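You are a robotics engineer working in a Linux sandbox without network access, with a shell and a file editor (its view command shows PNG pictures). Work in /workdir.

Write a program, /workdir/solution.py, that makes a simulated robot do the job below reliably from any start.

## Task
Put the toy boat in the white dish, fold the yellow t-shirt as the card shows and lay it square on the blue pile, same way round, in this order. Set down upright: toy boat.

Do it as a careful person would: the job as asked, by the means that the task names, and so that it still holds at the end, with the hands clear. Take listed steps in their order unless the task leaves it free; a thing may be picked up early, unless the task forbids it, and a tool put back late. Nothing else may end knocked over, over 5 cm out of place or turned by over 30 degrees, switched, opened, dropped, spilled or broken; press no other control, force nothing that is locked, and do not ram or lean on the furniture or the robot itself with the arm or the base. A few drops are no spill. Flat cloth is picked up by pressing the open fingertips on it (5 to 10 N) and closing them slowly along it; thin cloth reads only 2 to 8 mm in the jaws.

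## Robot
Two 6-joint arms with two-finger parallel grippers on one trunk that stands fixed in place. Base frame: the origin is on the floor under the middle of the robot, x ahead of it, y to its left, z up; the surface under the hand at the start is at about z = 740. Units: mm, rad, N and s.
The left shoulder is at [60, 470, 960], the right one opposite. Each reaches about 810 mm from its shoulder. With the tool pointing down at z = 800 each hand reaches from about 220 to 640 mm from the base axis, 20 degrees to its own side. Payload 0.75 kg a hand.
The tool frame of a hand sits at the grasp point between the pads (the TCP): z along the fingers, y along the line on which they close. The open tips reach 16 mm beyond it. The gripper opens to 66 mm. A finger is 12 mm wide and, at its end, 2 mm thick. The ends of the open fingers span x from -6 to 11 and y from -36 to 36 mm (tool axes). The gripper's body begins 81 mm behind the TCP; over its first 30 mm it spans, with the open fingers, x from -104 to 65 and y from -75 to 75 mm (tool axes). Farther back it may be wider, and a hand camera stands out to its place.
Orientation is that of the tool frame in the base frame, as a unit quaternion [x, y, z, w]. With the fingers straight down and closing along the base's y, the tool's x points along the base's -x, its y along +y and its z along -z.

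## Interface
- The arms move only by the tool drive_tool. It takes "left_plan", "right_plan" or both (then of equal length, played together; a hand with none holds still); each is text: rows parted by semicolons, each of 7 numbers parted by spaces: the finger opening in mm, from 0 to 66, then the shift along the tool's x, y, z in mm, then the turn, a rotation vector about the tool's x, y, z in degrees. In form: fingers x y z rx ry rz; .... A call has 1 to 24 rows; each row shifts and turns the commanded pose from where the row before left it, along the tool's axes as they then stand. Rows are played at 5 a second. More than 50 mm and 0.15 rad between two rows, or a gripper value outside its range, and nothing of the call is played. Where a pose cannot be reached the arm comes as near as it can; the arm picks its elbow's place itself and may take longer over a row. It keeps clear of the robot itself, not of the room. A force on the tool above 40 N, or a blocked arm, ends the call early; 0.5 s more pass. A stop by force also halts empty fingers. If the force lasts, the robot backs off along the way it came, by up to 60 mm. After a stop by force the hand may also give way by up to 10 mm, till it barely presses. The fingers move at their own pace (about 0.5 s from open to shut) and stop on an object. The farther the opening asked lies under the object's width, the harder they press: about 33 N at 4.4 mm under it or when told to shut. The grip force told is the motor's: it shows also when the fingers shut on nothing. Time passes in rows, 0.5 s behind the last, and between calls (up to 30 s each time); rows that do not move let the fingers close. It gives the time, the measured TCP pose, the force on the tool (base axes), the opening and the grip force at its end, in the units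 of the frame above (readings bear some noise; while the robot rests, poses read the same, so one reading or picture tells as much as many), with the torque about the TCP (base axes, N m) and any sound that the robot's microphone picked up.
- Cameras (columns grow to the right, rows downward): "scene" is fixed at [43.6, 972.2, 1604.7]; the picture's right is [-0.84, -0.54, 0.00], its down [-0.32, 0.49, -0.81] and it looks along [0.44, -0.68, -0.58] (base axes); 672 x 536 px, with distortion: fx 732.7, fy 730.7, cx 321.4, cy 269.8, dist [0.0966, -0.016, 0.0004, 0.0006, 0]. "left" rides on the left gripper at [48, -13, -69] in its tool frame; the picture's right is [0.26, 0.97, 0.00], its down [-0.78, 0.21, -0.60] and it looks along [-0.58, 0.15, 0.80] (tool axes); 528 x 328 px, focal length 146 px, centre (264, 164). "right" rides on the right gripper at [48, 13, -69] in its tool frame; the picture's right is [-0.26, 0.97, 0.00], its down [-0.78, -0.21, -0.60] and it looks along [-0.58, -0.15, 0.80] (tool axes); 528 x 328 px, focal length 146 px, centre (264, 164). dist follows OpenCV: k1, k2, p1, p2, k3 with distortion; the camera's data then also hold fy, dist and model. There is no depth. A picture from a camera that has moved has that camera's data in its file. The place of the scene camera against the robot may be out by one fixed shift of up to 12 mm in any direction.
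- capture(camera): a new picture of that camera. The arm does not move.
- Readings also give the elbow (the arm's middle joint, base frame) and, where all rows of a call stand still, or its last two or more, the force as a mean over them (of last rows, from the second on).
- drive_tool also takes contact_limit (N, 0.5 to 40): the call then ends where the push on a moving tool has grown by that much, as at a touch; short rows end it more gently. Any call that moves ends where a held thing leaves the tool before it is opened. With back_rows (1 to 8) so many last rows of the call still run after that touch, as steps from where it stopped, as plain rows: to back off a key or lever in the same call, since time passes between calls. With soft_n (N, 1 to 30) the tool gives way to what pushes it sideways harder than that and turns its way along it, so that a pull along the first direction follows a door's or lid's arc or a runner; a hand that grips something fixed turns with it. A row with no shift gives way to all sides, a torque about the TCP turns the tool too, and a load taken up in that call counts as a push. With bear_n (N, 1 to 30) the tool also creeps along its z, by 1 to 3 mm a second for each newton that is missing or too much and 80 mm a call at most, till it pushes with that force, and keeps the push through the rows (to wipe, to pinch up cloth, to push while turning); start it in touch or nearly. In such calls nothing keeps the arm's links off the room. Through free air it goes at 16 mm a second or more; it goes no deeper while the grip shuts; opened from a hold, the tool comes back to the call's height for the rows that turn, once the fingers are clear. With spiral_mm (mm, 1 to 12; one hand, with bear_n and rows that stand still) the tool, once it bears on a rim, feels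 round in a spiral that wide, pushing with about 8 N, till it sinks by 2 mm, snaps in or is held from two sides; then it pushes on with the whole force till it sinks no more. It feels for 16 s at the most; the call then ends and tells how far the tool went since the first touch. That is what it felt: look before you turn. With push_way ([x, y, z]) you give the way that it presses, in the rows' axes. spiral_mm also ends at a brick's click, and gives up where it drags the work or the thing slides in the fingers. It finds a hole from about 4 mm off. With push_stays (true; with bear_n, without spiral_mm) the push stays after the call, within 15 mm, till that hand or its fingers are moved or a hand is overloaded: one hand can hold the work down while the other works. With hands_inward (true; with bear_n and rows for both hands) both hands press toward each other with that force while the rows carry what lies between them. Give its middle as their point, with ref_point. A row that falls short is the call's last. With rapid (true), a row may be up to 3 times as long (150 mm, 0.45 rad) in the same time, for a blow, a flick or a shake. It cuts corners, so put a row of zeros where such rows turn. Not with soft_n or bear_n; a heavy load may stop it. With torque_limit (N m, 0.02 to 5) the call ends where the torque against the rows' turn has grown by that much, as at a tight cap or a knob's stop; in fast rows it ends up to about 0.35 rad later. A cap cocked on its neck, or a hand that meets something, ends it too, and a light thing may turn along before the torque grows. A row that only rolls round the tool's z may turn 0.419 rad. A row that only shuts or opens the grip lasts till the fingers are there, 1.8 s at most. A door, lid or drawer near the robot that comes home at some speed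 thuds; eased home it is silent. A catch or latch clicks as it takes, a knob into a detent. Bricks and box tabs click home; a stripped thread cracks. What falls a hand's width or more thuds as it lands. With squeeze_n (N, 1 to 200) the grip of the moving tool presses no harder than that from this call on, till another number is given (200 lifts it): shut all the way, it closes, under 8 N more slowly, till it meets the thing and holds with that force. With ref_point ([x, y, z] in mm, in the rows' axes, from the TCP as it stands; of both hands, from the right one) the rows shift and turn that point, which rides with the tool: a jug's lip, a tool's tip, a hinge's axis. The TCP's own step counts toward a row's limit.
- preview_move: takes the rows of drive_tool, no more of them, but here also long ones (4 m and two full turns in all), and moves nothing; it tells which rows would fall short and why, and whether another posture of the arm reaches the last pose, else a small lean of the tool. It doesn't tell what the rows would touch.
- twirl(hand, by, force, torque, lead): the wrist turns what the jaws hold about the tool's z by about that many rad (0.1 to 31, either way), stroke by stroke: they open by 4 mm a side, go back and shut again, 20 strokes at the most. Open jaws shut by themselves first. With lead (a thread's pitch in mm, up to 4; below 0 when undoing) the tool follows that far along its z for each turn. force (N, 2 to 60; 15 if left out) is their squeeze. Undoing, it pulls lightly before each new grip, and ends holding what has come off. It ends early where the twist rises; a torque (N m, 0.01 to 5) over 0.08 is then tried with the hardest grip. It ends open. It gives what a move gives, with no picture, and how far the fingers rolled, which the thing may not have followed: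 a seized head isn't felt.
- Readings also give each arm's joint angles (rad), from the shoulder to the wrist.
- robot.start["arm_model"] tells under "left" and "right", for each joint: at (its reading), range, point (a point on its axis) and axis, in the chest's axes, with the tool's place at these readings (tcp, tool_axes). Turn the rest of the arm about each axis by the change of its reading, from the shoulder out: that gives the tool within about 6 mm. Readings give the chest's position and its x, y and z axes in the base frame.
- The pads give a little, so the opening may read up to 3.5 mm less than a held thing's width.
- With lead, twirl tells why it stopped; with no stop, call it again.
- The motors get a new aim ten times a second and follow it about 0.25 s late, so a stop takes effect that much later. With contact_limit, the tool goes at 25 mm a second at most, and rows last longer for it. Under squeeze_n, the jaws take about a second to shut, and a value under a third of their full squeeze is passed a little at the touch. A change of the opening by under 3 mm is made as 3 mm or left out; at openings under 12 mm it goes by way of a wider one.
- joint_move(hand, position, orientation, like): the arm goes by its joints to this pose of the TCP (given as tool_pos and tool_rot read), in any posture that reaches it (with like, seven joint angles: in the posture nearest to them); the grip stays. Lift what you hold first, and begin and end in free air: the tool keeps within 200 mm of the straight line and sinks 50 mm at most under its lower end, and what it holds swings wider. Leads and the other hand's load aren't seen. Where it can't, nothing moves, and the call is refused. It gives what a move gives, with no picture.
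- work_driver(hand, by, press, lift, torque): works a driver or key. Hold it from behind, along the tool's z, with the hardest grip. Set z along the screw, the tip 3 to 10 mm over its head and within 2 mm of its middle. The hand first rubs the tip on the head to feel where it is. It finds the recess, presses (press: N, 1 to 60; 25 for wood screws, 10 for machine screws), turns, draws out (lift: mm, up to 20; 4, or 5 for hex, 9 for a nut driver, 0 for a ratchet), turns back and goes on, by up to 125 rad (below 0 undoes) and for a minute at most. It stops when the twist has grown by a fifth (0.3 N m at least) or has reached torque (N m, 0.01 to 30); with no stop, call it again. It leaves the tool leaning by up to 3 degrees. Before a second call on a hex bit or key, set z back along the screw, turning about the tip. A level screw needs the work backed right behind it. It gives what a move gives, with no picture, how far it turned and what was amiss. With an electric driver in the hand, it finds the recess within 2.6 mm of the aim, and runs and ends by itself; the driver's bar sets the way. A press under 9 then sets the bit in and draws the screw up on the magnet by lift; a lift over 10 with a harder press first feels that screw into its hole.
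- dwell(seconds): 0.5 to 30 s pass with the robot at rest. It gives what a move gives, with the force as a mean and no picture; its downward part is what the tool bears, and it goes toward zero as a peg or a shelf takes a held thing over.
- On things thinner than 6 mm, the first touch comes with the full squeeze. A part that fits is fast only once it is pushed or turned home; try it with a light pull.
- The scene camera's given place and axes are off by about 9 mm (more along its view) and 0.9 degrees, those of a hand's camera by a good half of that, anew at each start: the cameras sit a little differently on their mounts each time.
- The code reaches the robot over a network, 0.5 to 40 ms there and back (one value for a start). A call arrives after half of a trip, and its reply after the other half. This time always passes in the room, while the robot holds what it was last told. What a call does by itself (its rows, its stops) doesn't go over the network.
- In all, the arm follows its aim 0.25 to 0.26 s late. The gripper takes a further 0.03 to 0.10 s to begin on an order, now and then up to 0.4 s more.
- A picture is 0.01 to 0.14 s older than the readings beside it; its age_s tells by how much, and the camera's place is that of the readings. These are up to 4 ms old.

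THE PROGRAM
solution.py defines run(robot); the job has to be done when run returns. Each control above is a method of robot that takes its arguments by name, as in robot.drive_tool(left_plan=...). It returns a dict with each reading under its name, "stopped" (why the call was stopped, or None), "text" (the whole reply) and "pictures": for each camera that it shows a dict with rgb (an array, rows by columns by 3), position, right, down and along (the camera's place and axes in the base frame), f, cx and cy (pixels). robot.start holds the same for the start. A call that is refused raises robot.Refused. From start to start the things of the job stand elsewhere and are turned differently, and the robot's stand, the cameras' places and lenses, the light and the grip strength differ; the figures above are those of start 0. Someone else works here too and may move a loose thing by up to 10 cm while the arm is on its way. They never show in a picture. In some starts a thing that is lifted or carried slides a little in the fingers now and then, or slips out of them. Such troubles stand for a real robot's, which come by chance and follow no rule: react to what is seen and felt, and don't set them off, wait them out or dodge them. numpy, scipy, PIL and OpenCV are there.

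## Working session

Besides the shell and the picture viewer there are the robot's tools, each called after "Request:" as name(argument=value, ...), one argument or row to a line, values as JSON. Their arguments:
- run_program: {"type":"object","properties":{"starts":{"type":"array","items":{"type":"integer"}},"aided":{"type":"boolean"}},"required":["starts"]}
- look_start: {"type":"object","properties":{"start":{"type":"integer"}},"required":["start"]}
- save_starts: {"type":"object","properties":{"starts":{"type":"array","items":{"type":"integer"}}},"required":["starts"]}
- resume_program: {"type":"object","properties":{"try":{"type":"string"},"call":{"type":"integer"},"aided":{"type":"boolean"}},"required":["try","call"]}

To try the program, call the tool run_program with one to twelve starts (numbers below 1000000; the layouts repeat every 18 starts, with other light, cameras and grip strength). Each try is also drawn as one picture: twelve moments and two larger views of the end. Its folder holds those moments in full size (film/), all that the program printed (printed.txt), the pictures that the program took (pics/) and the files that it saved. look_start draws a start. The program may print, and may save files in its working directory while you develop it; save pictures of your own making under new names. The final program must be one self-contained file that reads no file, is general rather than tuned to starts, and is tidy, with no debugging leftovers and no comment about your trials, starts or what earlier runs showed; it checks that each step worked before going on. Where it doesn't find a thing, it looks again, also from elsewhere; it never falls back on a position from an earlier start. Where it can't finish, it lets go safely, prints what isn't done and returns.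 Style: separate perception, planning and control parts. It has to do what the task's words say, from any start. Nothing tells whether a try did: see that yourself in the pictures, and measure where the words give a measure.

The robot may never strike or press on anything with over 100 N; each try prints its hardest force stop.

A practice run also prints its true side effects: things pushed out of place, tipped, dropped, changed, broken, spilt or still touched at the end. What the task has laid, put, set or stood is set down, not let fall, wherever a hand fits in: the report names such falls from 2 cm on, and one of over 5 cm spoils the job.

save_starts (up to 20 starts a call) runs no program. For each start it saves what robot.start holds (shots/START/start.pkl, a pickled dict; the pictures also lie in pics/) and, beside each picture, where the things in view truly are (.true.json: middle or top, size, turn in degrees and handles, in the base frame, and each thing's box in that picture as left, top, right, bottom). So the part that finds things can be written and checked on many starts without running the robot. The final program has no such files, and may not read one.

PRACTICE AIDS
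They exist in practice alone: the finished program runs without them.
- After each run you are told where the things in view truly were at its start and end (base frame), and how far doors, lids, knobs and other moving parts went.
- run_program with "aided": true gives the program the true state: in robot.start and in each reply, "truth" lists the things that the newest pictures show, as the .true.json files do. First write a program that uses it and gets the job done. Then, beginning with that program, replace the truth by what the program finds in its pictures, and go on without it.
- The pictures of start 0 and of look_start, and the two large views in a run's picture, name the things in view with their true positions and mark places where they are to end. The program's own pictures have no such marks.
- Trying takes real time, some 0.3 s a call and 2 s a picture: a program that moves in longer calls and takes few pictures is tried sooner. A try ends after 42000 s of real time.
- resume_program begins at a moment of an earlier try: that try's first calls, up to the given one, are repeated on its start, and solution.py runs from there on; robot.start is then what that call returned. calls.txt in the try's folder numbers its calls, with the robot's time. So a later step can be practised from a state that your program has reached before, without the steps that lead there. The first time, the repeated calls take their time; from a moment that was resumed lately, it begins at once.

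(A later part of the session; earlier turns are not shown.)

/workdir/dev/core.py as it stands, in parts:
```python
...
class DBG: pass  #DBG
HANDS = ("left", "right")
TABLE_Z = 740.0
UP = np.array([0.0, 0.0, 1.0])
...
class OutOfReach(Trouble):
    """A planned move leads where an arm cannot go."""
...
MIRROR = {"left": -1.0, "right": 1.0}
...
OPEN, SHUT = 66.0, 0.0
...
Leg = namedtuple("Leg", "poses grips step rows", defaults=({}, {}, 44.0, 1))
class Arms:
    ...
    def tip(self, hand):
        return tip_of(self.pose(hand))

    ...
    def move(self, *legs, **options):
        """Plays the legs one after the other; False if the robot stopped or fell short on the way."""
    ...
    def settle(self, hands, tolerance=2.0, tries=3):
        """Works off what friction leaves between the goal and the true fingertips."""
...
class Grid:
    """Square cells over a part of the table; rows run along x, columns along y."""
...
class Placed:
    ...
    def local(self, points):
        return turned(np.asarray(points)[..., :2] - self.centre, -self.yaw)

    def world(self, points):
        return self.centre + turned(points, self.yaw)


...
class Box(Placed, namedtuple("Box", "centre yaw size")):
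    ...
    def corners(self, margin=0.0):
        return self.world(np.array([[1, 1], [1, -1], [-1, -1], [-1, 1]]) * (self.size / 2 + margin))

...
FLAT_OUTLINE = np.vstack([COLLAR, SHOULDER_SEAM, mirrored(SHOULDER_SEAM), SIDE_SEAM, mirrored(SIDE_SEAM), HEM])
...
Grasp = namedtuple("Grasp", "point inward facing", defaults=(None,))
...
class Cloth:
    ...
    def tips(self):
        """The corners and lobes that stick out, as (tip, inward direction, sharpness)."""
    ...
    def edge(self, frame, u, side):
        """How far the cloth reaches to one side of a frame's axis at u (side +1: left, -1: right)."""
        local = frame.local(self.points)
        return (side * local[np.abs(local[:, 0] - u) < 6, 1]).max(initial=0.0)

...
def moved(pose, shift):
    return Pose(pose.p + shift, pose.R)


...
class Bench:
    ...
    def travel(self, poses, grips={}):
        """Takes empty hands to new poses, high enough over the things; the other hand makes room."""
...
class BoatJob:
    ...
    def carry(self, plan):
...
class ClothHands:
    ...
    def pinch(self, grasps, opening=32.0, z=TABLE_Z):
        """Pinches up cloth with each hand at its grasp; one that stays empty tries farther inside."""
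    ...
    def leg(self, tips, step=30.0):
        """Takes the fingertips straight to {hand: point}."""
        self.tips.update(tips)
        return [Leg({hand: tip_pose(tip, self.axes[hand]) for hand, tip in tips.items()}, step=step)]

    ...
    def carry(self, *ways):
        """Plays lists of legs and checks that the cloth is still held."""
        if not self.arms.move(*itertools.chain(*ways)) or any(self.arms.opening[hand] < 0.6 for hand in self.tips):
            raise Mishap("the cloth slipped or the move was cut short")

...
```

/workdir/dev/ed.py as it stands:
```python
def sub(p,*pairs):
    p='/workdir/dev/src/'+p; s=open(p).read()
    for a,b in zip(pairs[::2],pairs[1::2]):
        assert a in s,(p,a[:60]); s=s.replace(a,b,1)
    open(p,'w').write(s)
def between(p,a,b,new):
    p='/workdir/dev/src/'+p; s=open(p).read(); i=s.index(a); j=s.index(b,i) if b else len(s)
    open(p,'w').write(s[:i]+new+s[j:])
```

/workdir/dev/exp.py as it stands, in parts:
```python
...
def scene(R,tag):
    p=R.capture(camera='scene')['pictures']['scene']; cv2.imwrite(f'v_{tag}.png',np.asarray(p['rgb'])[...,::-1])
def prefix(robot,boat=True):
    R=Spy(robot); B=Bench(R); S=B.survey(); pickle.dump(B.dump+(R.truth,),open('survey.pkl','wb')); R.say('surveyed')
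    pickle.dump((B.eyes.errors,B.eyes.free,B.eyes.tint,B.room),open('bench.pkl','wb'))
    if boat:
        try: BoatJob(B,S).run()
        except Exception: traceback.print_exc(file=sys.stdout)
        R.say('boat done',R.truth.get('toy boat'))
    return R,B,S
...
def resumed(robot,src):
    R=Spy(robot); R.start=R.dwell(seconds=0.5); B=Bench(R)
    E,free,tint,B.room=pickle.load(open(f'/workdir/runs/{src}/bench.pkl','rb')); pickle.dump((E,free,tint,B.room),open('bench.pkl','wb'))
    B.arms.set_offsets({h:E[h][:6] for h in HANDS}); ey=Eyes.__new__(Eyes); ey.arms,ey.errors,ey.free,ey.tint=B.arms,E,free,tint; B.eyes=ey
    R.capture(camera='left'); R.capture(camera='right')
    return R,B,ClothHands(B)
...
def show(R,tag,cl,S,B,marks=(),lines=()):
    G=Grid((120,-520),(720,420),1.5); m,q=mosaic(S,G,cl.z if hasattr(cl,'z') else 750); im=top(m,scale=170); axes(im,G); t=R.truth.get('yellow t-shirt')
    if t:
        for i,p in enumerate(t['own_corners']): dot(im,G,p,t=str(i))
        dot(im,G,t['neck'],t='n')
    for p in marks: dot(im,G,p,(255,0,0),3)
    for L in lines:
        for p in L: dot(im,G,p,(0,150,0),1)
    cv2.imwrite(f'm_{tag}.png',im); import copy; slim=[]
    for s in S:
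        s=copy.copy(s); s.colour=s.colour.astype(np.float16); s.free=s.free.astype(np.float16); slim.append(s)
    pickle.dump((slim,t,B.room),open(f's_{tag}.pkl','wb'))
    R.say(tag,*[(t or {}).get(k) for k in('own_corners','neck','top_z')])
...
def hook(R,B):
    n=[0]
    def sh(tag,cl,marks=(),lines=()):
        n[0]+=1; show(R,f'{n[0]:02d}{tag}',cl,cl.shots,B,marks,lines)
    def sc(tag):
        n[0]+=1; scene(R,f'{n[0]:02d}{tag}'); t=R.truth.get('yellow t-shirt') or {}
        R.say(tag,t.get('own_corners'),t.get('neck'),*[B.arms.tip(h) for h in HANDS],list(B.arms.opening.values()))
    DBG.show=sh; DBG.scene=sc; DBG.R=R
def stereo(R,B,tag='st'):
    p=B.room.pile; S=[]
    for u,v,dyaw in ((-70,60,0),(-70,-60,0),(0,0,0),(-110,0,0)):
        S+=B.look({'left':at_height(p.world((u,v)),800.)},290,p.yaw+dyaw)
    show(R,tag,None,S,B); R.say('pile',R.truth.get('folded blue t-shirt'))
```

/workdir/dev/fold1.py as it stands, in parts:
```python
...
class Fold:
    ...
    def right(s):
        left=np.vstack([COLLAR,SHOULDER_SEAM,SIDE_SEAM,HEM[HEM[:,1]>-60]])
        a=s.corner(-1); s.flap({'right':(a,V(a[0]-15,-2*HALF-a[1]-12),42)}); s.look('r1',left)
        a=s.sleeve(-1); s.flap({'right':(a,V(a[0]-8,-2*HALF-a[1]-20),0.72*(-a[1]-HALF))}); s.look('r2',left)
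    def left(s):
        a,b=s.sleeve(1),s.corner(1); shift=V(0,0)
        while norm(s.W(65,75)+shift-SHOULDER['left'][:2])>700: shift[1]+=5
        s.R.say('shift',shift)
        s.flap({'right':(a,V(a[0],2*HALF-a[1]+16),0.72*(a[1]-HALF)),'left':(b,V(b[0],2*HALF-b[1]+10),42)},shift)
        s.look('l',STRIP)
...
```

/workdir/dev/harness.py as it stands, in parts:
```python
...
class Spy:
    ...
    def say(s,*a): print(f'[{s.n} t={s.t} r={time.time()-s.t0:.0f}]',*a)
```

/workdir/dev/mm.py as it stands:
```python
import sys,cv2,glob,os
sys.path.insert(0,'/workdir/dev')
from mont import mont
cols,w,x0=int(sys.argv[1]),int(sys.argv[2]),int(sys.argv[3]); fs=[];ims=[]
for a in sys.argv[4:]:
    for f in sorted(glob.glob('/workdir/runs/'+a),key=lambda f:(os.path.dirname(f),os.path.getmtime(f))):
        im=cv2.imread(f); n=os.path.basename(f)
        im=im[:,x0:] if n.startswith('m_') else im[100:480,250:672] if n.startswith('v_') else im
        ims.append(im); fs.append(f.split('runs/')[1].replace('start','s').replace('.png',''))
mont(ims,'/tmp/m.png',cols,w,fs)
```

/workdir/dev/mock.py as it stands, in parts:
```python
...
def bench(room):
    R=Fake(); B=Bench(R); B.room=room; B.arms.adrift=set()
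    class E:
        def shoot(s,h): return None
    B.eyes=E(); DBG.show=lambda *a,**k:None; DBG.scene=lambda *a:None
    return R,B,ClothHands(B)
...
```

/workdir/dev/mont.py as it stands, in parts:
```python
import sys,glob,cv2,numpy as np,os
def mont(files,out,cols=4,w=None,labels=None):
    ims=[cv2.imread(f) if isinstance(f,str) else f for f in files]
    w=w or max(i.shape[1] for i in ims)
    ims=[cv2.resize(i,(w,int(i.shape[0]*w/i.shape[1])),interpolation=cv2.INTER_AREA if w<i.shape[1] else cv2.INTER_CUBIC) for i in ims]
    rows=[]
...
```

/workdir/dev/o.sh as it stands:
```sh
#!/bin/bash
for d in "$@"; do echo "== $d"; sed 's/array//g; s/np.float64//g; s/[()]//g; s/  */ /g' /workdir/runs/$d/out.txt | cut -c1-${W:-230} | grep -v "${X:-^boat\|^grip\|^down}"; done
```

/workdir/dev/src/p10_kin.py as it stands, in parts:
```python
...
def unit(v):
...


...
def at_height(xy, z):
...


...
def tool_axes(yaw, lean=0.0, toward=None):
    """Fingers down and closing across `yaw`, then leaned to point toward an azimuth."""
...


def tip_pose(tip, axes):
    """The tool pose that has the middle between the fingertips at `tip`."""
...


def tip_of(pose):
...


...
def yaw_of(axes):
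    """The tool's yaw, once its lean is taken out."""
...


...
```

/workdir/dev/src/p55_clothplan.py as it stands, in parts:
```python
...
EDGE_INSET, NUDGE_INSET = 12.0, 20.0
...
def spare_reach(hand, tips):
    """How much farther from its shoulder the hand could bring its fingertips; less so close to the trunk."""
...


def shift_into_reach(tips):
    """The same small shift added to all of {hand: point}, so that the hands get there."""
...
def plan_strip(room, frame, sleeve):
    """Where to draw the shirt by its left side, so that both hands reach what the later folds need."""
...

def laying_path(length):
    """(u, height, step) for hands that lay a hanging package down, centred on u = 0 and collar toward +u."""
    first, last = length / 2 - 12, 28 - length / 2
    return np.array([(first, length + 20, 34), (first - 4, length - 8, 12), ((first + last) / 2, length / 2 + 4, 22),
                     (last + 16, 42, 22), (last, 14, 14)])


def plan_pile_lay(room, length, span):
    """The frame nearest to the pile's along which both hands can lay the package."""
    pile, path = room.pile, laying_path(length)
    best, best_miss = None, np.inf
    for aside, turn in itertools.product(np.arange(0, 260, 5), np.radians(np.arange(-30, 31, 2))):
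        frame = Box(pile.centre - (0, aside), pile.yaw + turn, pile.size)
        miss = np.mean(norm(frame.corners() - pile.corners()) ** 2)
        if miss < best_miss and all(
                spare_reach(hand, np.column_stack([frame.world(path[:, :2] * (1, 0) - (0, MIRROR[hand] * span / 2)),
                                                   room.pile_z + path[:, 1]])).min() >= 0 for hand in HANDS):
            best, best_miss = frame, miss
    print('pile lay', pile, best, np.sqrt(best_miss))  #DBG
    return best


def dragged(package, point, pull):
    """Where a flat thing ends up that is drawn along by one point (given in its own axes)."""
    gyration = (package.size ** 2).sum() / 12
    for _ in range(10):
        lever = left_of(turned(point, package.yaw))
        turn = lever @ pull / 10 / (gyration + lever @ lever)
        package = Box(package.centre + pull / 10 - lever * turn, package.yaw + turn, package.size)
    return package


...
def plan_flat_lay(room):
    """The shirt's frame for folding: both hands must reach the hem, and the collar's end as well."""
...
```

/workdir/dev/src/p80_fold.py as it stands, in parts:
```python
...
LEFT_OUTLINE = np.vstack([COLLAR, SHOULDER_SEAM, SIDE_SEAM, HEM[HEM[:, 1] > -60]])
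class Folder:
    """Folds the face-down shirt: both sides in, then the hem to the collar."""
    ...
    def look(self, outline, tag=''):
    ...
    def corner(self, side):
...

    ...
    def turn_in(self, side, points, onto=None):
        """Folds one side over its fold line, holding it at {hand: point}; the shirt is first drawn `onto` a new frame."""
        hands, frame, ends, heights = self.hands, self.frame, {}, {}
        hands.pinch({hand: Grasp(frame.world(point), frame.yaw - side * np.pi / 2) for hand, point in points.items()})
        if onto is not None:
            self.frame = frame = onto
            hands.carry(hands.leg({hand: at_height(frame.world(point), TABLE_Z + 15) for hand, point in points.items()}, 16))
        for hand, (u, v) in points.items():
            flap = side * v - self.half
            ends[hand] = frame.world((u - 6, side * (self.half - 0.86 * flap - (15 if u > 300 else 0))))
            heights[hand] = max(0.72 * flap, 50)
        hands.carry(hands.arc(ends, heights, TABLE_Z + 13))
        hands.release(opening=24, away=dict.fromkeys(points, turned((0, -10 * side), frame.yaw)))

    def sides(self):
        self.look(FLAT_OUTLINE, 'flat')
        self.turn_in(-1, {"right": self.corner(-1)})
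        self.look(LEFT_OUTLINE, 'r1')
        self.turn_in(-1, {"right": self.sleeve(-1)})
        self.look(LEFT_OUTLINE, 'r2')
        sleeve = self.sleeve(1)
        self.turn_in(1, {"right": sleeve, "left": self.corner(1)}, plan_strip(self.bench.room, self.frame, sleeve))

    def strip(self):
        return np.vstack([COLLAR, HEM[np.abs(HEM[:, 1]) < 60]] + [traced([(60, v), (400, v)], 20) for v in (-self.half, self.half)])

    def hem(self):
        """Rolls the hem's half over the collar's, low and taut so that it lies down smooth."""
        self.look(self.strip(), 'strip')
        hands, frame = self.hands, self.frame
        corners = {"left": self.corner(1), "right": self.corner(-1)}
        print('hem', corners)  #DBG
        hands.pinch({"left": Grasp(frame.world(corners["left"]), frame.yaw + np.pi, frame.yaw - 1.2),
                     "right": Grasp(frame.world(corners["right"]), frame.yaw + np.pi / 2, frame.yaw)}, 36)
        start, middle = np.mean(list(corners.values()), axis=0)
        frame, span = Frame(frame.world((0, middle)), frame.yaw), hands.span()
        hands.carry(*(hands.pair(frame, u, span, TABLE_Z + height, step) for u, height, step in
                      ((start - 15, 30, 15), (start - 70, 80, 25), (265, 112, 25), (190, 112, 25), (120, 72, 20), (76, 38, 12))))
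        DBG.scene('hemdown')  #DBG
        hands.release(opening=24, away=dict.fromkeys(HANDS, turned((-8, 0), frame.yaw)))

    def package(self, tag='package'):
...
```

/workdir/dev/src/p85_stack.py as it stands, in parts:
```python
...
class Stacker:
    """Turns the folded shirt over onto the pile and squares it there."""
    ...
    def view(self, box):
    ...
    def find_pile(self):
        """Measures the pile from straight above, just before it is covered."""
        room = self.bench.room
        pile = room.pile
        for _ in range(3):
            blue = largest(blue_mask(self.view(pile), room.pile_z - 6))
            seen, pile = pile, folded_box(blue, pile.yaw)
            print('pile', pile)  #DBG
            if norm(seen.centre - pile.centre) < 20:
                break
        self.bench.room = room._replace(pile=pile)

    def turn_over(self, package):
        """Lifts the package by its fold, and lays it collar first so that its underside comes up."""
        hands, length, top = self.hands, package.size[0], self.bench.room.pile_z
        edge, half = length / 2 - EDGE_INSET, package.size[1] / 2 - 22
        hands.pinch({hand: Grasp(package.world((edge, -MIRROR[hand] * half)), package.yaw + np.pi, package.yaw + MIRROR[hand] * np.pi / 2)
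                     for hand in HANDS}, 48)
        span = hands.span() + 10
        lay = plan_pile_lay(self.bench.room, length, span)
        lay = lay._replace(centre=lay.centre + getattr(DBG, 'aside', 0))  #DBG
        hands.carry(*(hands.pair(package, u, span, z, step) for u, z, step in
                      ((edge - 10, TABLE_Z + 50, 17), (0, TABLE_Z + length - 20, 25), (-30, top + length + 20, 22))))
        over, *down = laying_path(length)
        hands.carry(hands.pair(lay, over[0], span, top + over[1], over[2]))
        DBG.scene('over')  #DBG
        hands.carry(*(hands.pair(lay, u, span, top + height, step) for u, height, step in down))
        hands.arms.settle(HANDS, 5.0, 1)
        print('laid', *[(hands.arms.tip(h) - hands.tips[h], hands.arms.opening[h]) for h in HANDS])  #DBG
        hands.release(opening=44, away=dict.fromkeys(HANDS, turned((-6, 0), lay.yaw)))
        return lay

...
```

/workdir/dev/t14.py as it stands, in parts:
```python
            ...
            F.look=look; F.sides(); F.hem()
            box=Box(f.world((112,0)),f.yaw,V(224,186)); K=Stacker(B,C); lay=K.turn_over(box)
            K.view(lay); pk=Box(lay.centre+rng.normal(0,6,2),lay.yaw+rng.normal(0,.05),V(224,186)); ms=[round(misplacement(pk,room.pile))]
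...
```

Request:
resume_program(
  try="022_start7",
  call=144,
  aided=true,
)

```text
start 7: the program ran to its end; ended at 376 s after 157 calls; force stops 0; side effects: none; picture: runs/025_start7/film.png
truly, at the start (base frame, mm): toy boat middle [415.0, -81.0, 757.0], turned -151.0 degrees; white dish top [664.0, 261.0, 745.0], turned -88.0 degrees; yellow t-shirt middle [339.0, 81.0, 768.0], its own corners (two of the hem, then the upper outer ends) [[286.0, 119.0, 742.0], [284.0, 27.0, 742.0], [303.0, -9.0, 741.0], [325.0, 173.0, 741.0]], the middle of its top edge [426.0, 29.0, 742.0], 21% lying open; folded blue t-shirt middle [396.0, 371.0, 771.0], turned -107.0 degrees; folded blue t-shirt middle [391.0, 363.0, 750.0], turned -110.0 degrees; white dish middle [664.0, 261.0, 751.0], turned -88.0 degrees
truly, at the end (base frame, mm): toy boat middle [663.0, 263.0, 762.0], turned 161.0 degrees; white dish top [664.0, 261.0, 745.0], turned -88.0 degrees; yellow t-shirt middle [384.0, 373.0, 796.0], its own corners (two of the hem, then the upper outer ends) [[458.0, 389.0, 783.0], [342.0, 221.0, 742.0], [344.0, 260.0, 776.0], [427.0, 388.0, 807.0]], the middle of its top edge [457.0, 351.0, 783.0], 29% lying open; folded blue t-shirt middle [396.0, 371.0, 771.0], turned -107.0 degrees; folded blue t-shirt middle [391.0, 363.0, 750.0], turned -110.0 degrees
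```

```bash
cd /workdir; dev/o.sh 025_start7; python3 dev/mm.py 4 480 0 '025_start7/[mv]_*.png'
```

```text
== 025_start7
best_frame [ 230. -250.] 28.0 28.084962511496258
frame [ 248.9 -281.4] 32.5 40:121/140 80:198/174 120:234/174 160:214/161 200:155/148 240:156/150 280:157/150 320:156/152 360:154/154 400:152/142
[11 t=180.3 r=22] 01flat [[519.0, 69.0, 741.0], [663.0, -186.0, 742.0], [401.0, -337.0, 741.0], [214.0, -32.0, 743.0]] [251.0, -273.0, 742.0] 774.0
 shut 1.7 'right', 6.4, 3.7, [ 651.8, -174.1, 740. ], [6.1, 4.2, 5.1], 32, 21
frame [ 259.6 -284.5] 32.1 40:135/133 80:211/171 120:239/169 160:215/164 200:160/135 240:160/130 280:159/119 320:158/100 360:155/80 400:153/73
[25 t=198.6 r=133] 02r1 [[534.0, 69.0, 742.0], [635.0, -136.0, 759.0], [407.0, -337.0, 741.0], [216.0, -30.0, 748.0]] [261.0, -276.0, 742.0] 772.0
 shut 1.5 'right', 5.3, 3.9, [ 464., -346., 740.], [-2.9, 1. , 4.2], 32, 0
frame [ 261.6 -285.2] 32.4 40:138/89 80:212/89 120:240/88 160:216/88 200:159/93 240:160/97 280:160/99 320:157/91 360:153/80 400:152/73
[39 t=216.6 r=227] 03r2 [[534.0, 69.0, 742.0], [625.0, -122.0, 761.0], [382.0, -296.0, 760.0], [216.0, -30.0, 748.0]] [263.0, -277.0, 742.0] 778.0
 shut 1.6 'right', 1.8, 24.4, [232., -32., 740.], [0.2, 3. , 4.7], 17, 24 'left', 1.6, 32.9, [535.1, 50.1, 740. ], [ 7.7, -4.3, 4.8], 2, 17
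frame [ 246.3 -257.2] 33.4 40:80/92 80:82/93 120:84/92 160:83/92 200:65/94 240:90/97 280:92/96 320:94/86 360:98/77 400:101/70
[56 t=240.3 r=436] 04strip [[561.0, 21.0, 749.0], [603.0, -75.0, 760.0], [364.0, -275.0, 761.0], [333.0, -210.0, 763.0]] [249.0, -252.0, 742.0] 790.0
hem {'left': [416., 86.], 'right': [408.4, -52.2]}
 shut 1.8 'left', 2.3, 32.4, [546.5, 43.4, 740. ], [ 1.7, -7.7, 6.1], -57, 31 'right', 5.5, 23.4, [616.1, -76.2, 740. ], [3.2, 4. , 8.4], 33, 28
[64 t=254.7 r=600] hemdown [[286.0, -169.0, 783.0], [340.0, -257.0, 795.0], [358.0, -283.0, 755.0], [333.0, -211.0, 757.0]] [249.0, -247.0, 742.0] [ 257.4 -144.3 773. ] [ 343.1 -256.6 782.4] [2.3, 5.5]
package Boxcentre=[ 342.9, -206.6], yaw=0.3705744391304698, size=[200.5, 193.6]
[71 t=266.8 r=710] 06package [[268.0, -172.0, 781.0], [327.0, -259.0, 799.0], [359.0, -281.0, 755.0], [334.0, -210.0, 758.0]] [249.0, -246.0, 742.0] 799.0
pile Boxcentre=[390.1, 376. ], yaw=-0.29787484384766183, size=[216.5, 180.7]
 shut 2.0 'left', 4.1, 33.3, [ 398.1, -104.9, 740. ], [-1.3, -9.3, 6.3], -69, 24 'right', 4.6, 32.9, [ 452.2, -244.3, 740. ], [-1.4, -2. , 5.8], 111, 14
pile lay Boxcentre=[390.1, 376. ], yaw=-0.29787484384766183, size=[216.5, 180.7] Boxcentre=[390.1, 296. ], yaw=-0.29787484384766183, size=[216.5, 180.7] 80.0
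[82 t=286.0 r=972] over [[475.0, 348.0, 853.0], [433.0, 208.0, 819.0], [440.0, 200.0, 924.0], [478.0, 270.0, 895.0]] [485.0, 256.0, 818.0] [497.5 338. 998.8] [453.7 189.3 997.5] [3.9, 4.4]
laid [ 2.6, -1.5, 0.3], 4.1 [-0.2, -3.6, -6.5], 4.4
on pile Boxcentre=[375.6, 311.6], yaw=-0.28674665776694663, size=[194.1, 183.7] Boxcentre=[393.9, 372.5], yaw=-0.2772043700426129, size=[216.5, 180.7] off [ -0.9 -63.6] -0.5 64.6
[91 t=299.5 r=1146] 08pile [[445.0, 348.0, 786.0], [386.0, 205.0, 748.0], [365.0, 233.0, 762.0], [408.0, 294.0, 802.0]] [460.0, 263.0, 784.0] 829.0
nudge Grasppoint=[402.7, 378.5], inward=2.8548459958228465, facing=None [17.6 61.2]
 shut 1.5 'left', 3.2, 33.4, [402.7, 378.5, 782. ], [-1.2, 0.8, 9.7], 74, 0
on pile Boxcentre=[383.3, 342.1], yaw=-0.3016489455107647, size=[193.1, 220.2] Boxcentre=[394.6, 373.2], yaw=-0.2652501002321417, size=[216.5, 180.7] off [ -2.8 -33. ] -2.1 36.6
[106 t=317.8 r=1397] 09pile [[458.0, 380.0, 783.0], [378.0, 200.0, 742.0], [367.0, 237.0, 760.0], [420.0, 347.0, 802.0]] [466.0, 316.0, 783.0] 835.0
nudge Grasppoint=[416.7, 426.1], inward=2.839943708079028, facing=None [ 8.2 32.2]
 shut 1.5 'left', 3.7, 33.4, [416.7, 426.1, 782. ], [-1.4, 0.5, 5.3], 73, 0
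on pile Boxcentre=[393.5, 353.4], yaw=-0.2273857840116279, size=[187.2, 245.4] Boxcentre=[396.9, 371.6], yaw=-0.2977540637601149, size=[216.5, 180.7] off [ 2.1 -18.4] 4.0 25.3
[121 t=335.3 r=1578] 10pile [[457.0, 388.0, 783.0], [381.0, 199.0, 742.0], [366.0, 243.0, 756.0], [427.0, 382.0, 808.0]] [457.0, 350.0, 783.0] 848.0
nudge Grasppoint=[384., 461.], inward=2.914206869578165, facing=None [11. 18.6]
 shut 1.6 'left', 2.3, 11.8, [384., 461., 782.], [-1.2, -0.4, 4.2], 77, 0
on pile Boxcentre=[395.9, 356.7], yaw=-0.30490024740919713, size=[185.3, 250.3] Boxcentre=[397.3, 371.9], yaw=-0.29490554161642457, size=[216.5, 180.7] off [ 3.1 -15. ] -0.6 15.9
[134 t=351.9 r=1736] 11pile [[458.0, 389.0, 783.0], [371.0, 204.0, 742.0], [363.0, 247.0, 762.0], [428.0, 384.0, 807.0]] [457.0, 351.0, 783.0] 846.0
nudge Grasppoint=[346.7, 442.3], inward=-1.8756965742040936, facing=None [ 0.5 14.7]
 shut 1.5 'left', 3.0, 31.8, [346.7, 442.3, 782. ], [-5.3, -0.9, 8.2], -17, 0
on pile Boxcentre=[395.8, 375.9], yaw=-0.26048717714227076, size=[191.9, 265.3] Boxcentre=[396.8, 372.3], yaw=-0.2977149865771051, size=[216.5, 180.7] off [-2. 3.1] 2.1 7.0
[148 t=368.9 r=1932] 12pile [[458.0, 389.0, 783.0], [342.0, 221.0, 742.0], [344.0, 260.0, 776.0], [427.0, 388.0, 807.0]] [457.0, 351.0, 783.0] 844.0
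[149 t=368.9 r=1933] laid [[458.0, 389.0, 783.0], [342.0, 221.0, 742.0], [344.0, 260.0, 776.0], [427.0, 388.0, 807.0]] [457.0, 351.0, 783.0] [ 376. 380.3 1078.4] [ 327.3 -369.1 977.4] [65.8, 44.4]
[157 t=375.6 r=1946] st [[458.0, 389.0, 783.0], [342.0, 221.0, 742.0], [344.0, 260.0, 776.0], [427.0, 388.0, 807.0]] [457.0, 351.0, 783.0] 844.0
[157 t=375.6 r=1946] pile {'name': 'folded blue t-shirt', 'centre': [396.0, 371.0, 771.0], 'size': [189.0, 229.0, 21.0], 'yaw': -107.0, 'tilt': 0, 'foot_top_z': [761.0, 782.0]}
[157 t=375.6 r=1946] end
```

View /tmp/m.png

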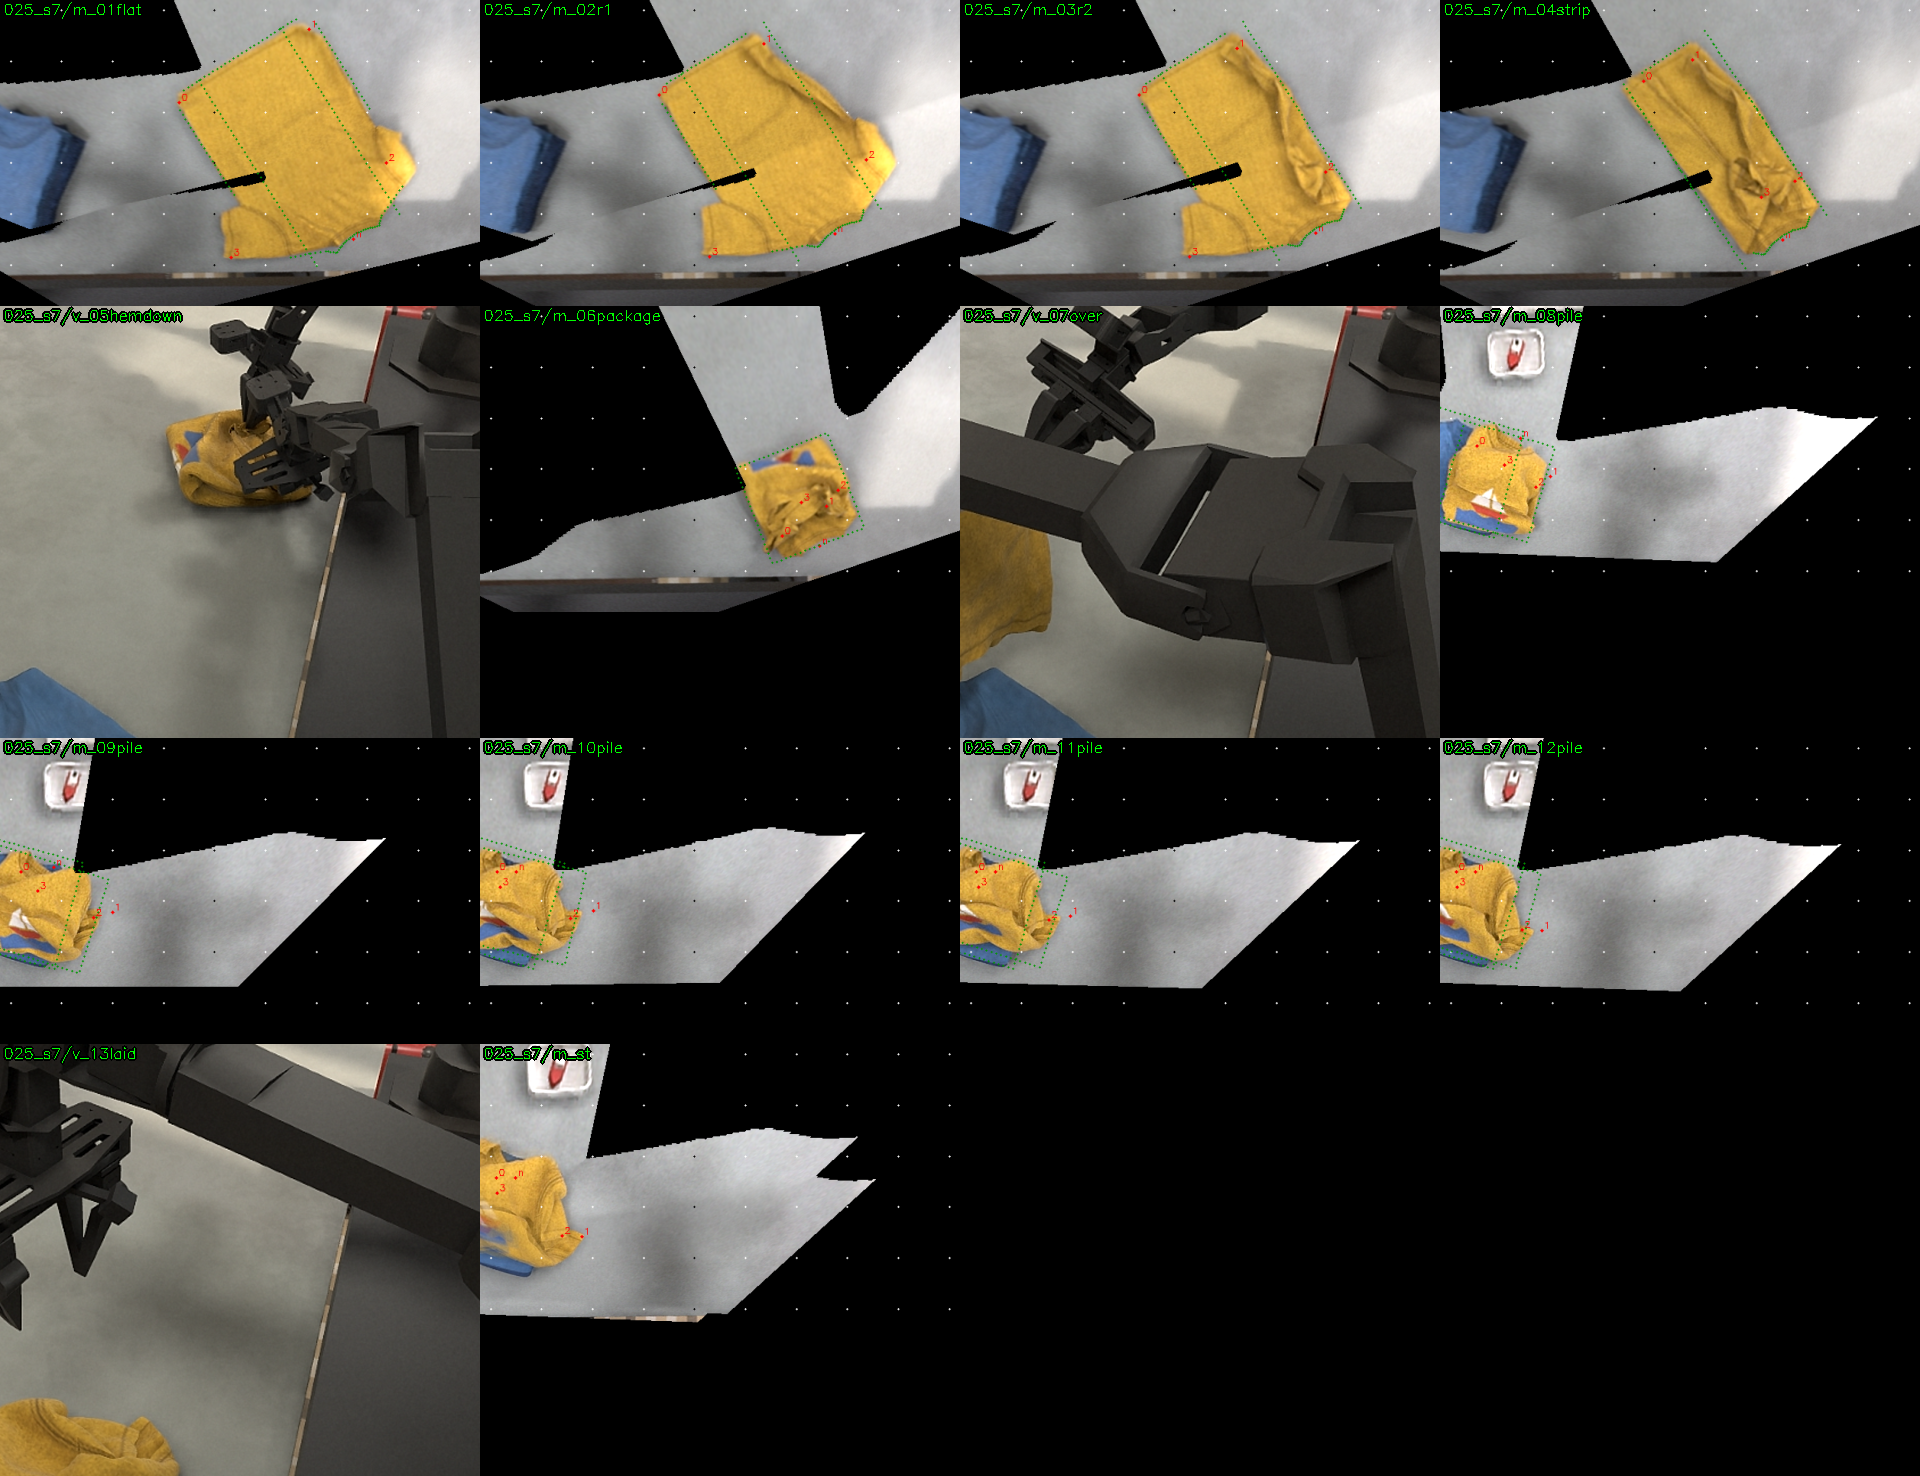

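```bash
cd /workdir; ls runs/025_start7/film; python3 - <<'E'
import cv2,glob,numpy as np
r='runs/025_start7/'
z=lambda im,x,y,w,h:cv2.resize(im[y:y+h,x:x+w],(640,int(640*h/w)),interpolation=cv2.INTER_CUBIC)
a=z(cv2.imread(r+'v_05hemdown.png'),375,150,200,150)
p=sorted(glob.glob(r+'pics/*right.png')); print(p)
b=z(cv2.imread(p[-1]),160,0,200,150)
c=z(cv2.imread(r+'m_04strip.png'),150,30,400,300)
cv2.imwrite('/tmp/m.png',np.hstack([a,b,c]))
E
```

```text
00_0s.png
01_24s.png
02_51s.png
03_72s.png
04_95s.png
05_121s.png
06_143s.png
07_183s.png
08_227s.png
09_269s.png
10_321s.png
11_376s.png
['runs/025_start7/pics/174_right.png', 'runs/025_start7/pics/178_right.png', 'runs/025_start7/pics/182_right.png', 'runs/025_start7/pics/196_right.png', 'runs/025_start7/pics/198_right.png', 'runs/025_start7/pics/212_right.png', 'runs/025_start7/pics/214_right.png', 'runs/025_start7/pics/230_right.png', 'runs/025_start7/pics/233_right.png', 'runs/025_start7/pics/249_right.png']
```

View /tmp/m.png

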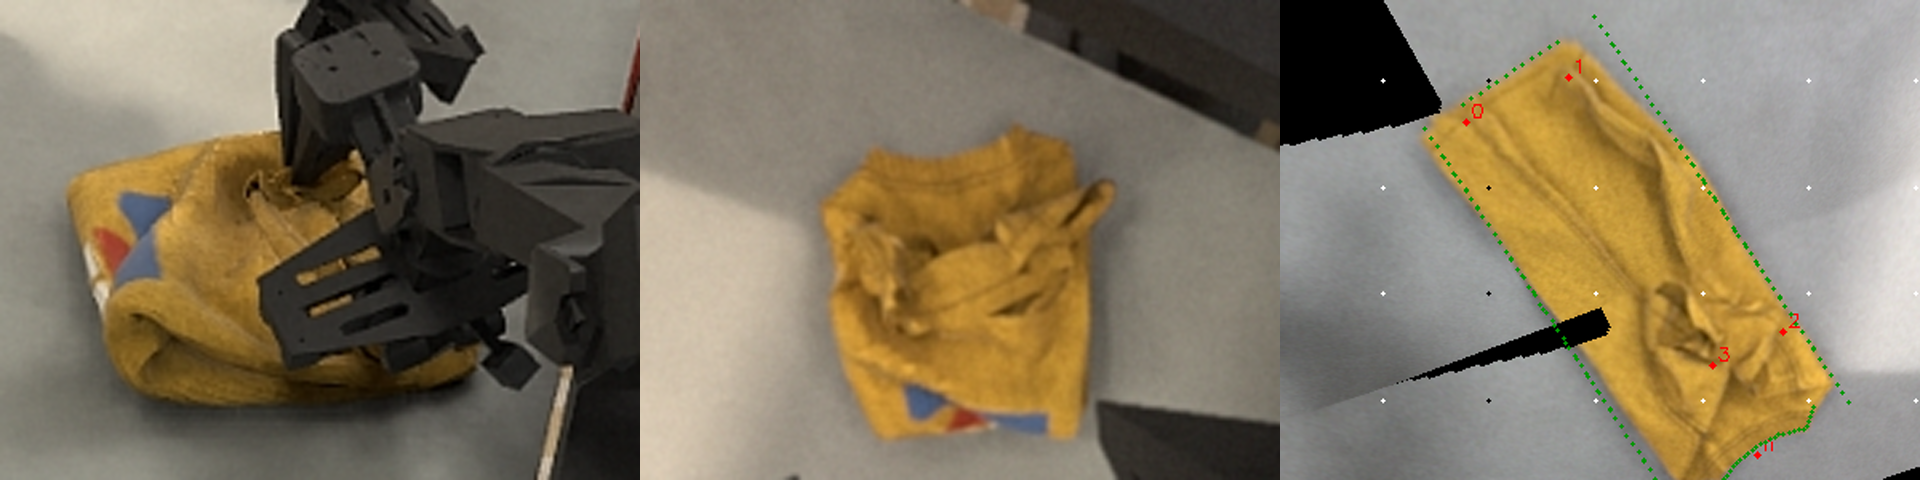

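```bash
cd /workdir/dev; python3 - <<'E'
from ed import *
between('p55_clothplan.py','def plan_pile_lay','def dragged','''def plan_pile_shift(pile, top, length, span):
    """How far the pile has to come to its right before both hands can lay the package on it."""
    path = laying_path(length)
    for aside in np.arange(0.0, 240.0, 4.0):
        if all(spare_reach(hand, np.column_stack([pile.world(path[:, :2] * (1, 0) - (0, MIRROR[hand] * span / 2 + aside)),
                                                  top + path[:, 1]])).min() >= 0 for hand in HANDS):
            return aside
    raise OutOfReach("the pile is out of reach")


def pushing_poses(pile, by):
    """First and last pose of two spread fingertips that push the pile sideways, `by` to its left."""
    way = np.sign(by)
    axes = tool_axes(pile.yaw - np.pi / 2, -0.35 * way)
    touch = -way * (pile.size[1] / 2 + 11)
    return [tip_pose(at_height(pile.world((-4, v)), TABLE_Z + 11), axes) for v in (touch - 26 * way, touch + by)]


''')
between('p80_fold.py','    def sides(self)','    def strip','''    def seam(self, side, u):
        return np.array([u, side * (self.cloth.edge(self.frame, u, side) - EDGE_INSET)])

    def sides(self):
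        self.look(FLAT_OUTLINE, 'flat')
        self.turn_in(-1, {"right": self.sleeve(-1)})
        self.look(LEFT_OUTLINE, 'r1')
        self.turn_in(-1, {"right": self.seam(-1, 380)})
        self.look(LEFT_OUTLINE, 'r2')
        sleeve = self.sleeve(1)
        self.turn_in(1, {"right": sleeve, "left": self.corner(1)}, plan_strip(self.bench.room, self.frame, sleeve))

''')
sub('p80_fold.py','frame.world((u - 6, side','frame.world((u - 2, side')
between('p80_fold.py','''        hands.pinch({"left": Grasp(frame.world(corners''',"        DBG.scene('hemdown')",'''        hands.pinch({hand: Grasp(frame.world(corners[hand]), frame.yaw + np.pi, frame.yaw + MIRROR[hand] * 1.2)
                     for hand in HANDS}, 36)
        paths = {hand: hem_path(frame, hands.tips[hand], yaw_of(hands.axes[hand])) for hand in HANDS}
        hands.carry(*(hands.leg(shift_into_reach({hand: paths[hand][k] for hand in HANDS}), step)
                      for k, step in enumerate((15, 25, 25, 25, 20, 12))))
''')
sub('p55_clothplan.py','def laying_path','''def hem_path(frame, tip, yaw):
    """Points that take a pinched corner of the hem over toward the collar.

    Jaws that close across the strip leave a loop of slack, so such a hand stops earlier.
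    """
    start, v = frame.local(tip)
    end = 82 + 60 * np.cos(yaw - frame.yaw) ** 2
    share, heights = np.array([0.04, 0.2, 0.45, 0.68, 0.88, 1.0]), np.array([30, 80, 112, 112, 76, 44])
    return np.column_stack([frame.world([(start + (end - start) * t, v) for t in share]), TABLE_Z + heights])


def laying_path''')
sub('p85_stack.py','''        lay = plan_pile_lay(self.bench.room, length, span)
        lay = lay._replace(centre=lay.centre + getattr(DBG, 'aside', 0))  #DBG
''','''        lay = self.bench.room.pile
''','''    def turn_over''','''    def push_pile(self, by):
        """Slides the pile along the table, to its left by so much (to its right if negative)."""
        arms, room = self.hands.arms, self.bench.room
        first, last = pushing_poses(room.pile, by)
        self.bench.travel({"left": moved(first, UP * 90)}, {"left": OPEN})
        arms.move(Leg({"left": moved(first, UP * 6)}, step=25))
        arms.settle(["left"], tries=1)
        arms.move(Leg({"left": first}), Leg({"left": last}, step=10))
        print('pushed', by, arms.tip('left') - tip_of(last), arms.force['left'])  #DBG
        arms.settle(["left"], 4.0, 1)
        back = moved(last, unit(first.p - last.p) * 26)
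        arms.move(Leg({"left": back}, step=20), Leg({"left": moved(back, UP * 100)}))
        self.bench.room = room._replace(pile=room.pile._replace(centre=room.pile.world((0, by))))

    def fetch_pile(self, package):
        """Brings the pile within both hands' reach; gives the place where it stood."""
        self.find_pile()
        home = self.bench.room.pile
        for _ in range(3):
            aside = plan_pile_shift(self.bench.room.pile, self.bench.room.pile_z, package.size[0], package.size[1] - 34)
            if aside <= 4:
                break
            self.push_pile(-aside - 6)
            self.find_pile()
        return home

    def turn_over''')
s=open('t14.py').read()
a=s.index('K=Stacker(B,C)'); b=s.index('        except Exception')
s=s[:a]+'''K=Stacker(B,C); K.find_pile=lambda: K.view(B.room.pile); home=K.fetch_pile(box); K.turn_over(box); K.view(B.room.pile)
            d=B.room.pile.local(home.centre)[1]
            if d>5: K.push_pile(d); K.view(B.room.pile)
            err=' off %.0f'%d
'''+s[b:]
open('t14.py','w').write(s)
sub('p85_stack.py',"            print('pile', pile)  #DBG","            print('pile', pile, DBG.R.truth.get('folded blue t-shirt', {}).get('centre'), DBG.R.truth.get('folded blue t-shirt', {}).get('yaw'))  #DBG")
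s=open('exp.py').read().replace("G=Grid((120,-520),(720,420),1.5);","G=Grid((120,-520),(720,420),1.5) if 'pile' not in tag and tag!='st' else Grid(B.room.pile.centre-(160,250),B.room.pile.centre+(160,250),0.8);"); open('exp.py','w').write(s)
E
python3 build.py; (python3 t14.py 0 | cut -c1-200 | grep -v " off " & python3 t14.py 1 | cut -c1-260; wait); cat viz.py
cd ..; cat > solution.py <<'E'
import sys; sys.path.insert(0,'/workdir/dev')
from exp import *
def run(robot):
    R,B,C=resumed(robot,'022_start7'); hook(R,B); B.room=B.room._replace(pile_z=782.)
    try:
        F=Folder(B,C,plan_flat_lay(B.room)); F.sides(); F.hem(); box=F.package()
        K=Stacker(B,C); home=K.fetch_pile(box); lay=K.turn_over(box); K.look(lay); K.push_pile(B.room.pile.local(home.centre)[1]); K.look(B.room.pile);  stereo(R,B)
    except Exception: traceback.print_exc(file=sys.stdout)
    R.say('end')
E
```

```text
0 [ 240.8 -255.4] 30 t 119 held 36 near 14 2.3  off 50
1 [ 227.6 -254.8] 30 t 102 held 36 near 17 2.2  off 0
2 [ 233.7 -281.4] 33 t 101 held 36 near 17 2.1  off 0
3 [ 210.4 -315.8] 28 t 104 held 37 near 16 2.2  off 0
4 [ 202.1 -335.3] 35 t 103 held 36 near 16 1.8  off 0
5 [ 242.8 -261.7] 29 t 120 held 36 near 16 1.5  off 34
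6 [ 231.7 -294.1] 33 t 101 held 36 near 15 1.5  off 0
7 [ 235.8 -251.6] 31 t 123 held 36 near 17 1.6  off 86
8 [ 216.3 -277.1] 29 t 124 held 36 near 16 1.5  off 130
9 [ 234.6 -260.3] 30 t 120 held 36 near 14 1.6  off 34
10 [ 254.9 -270.9] 29 t 120 held 36 near 17 1.5  off 42
11 [ 254.3 -292.8] 37 t 120 held 36 near 17 2.1  off 34
12 [ 215.9 -281.2] 27 t 101 held 36 near 16 2.2  off 0
13 [ 238.9 -271.8] 29 t 102 held 36 near 14 1.5  off 0
14 [ 231.4 -299.6] 33 t 101 held 36 near 15 1.4  off 0
15 [ 238.8 -261.7] 29 t 122 held 36 near 16 1.6  off 54
16 [ 236.7 -278.9] 33 t 119 held 36 near 15 1.5  off 18
17 [ 231.5 -256.1] 29 t 120 held 36 near 16 1.5  off 58
from core import *
def top(img,grid=None,scale=150):
    """top view with +x up, +y left"""
    im=np.clip(img*scale,0,255).astype(np.uint8) if img.dtype!=np.uint8 else img
    if im.ndim==2: im=np.dstack([im]*3)
    return np.ascontiguousarray(im[::-1,::-1,::-1])
def px(grid,p):
    i=(np.asarray(p,float)[...,:2]-grid.low)/grid.cell
    return np.round(np.stack([grid.shape[1]-1-i[...,1],grid.shape[0]-1-i[...,0]],-1)).astype(np.int32)
def poly(im,grid,pts,c=(0,255,0),closed=True): cv2.polylines(im,[px(grid,pts)],closed,c,1,cv2.LINE_AA)
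def dot(im,grid,p,c=(0,0,255),r=2,t=None):
    q=tuple(int(v) for v in px(grid,p)); cv2.circle(im,q,r,c,-1)
    if t: cv2.putText(im,t,(q[0]+3,q[1]-3),0,.4,c,1)
def box(t): return np.array(t['centre'][:2])+turned(np.array([[1,1],[1,-1],[-1,-1],[-1,1]])*np.array(t['size'][:2])/2,np.radians(t['yaw']))
def axes(im,grid,step=100):
    hi=grid.xy[-1,-1]
    for x in np.arange(np.ceil(grid.low[0]/step)*step,hi[0],step):
        for y in np.arange(np.ceil(grid.low[1]/step)*step,hi[1],step): dot(im,grid,(x,y),(255,255,255) if y else (0,0,0),1)
```

Request:
resume_program(
  try="022_start7",
  call=144,
  aided=true,
)

```text
start 7: the program ran to its end; ended at 346 s after 123 calls; force stops 0; side effects: none; picture: runs/026_start7/film.png
truly, at the start (base frame, mm): toy boat middle [415.0, -81.0, 757.0], turned -151.0 degrees; white dish top [664.0, 261.0, 745.0], turned -88.0 degrees; yellow t-shirt middle [339.0, 81.0, 768.0], its own corners (two of the hem, then the upper outer ends) [[286.0, 119.0, 742.0], [284.0, 27.0, 742.0], [303.0, -9.0, 741.0], [325.0, 173.0, 741.0]], the middle of its top edge [426.0, 29.0, 742.0], 21% lying open; folded blue t-shirt middle [396.0, 371.0, 771.0], turned -107.0 degrees; folded blue t-shirt middle [391.0, 363.0, 750.0], turned -110.0 degrees; white dish middle [664.0, 261.0, 751.0], turned -88.0 degrees
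truly, at the end (base frame, mm): toy boat middle [663.0, 263.0, 762.0], turned 161.0 degrees; white dish top [664.0, 261.0, 745.0], turned -88.0 degrees; yellow t-shirt middle [388.0, 385.0, 792.0], its own corners (two of the hem, then the upper outer ends) [[475.0, 441.0, 766.0], [367.0, 282.0, 754.0], [369.0, 325.0, 790.0], [465.0, 384.0, 791.0]], the middle of its top edge [475.0, 321.0, 784.0], 33% lying open; folded blue t-shirt middle [401.0, 370.0, 771.0], turned -113.0 degrees; folded blue t-shirt middle [400.0, 370.0, 750.0], turned -113.0 degrees
```

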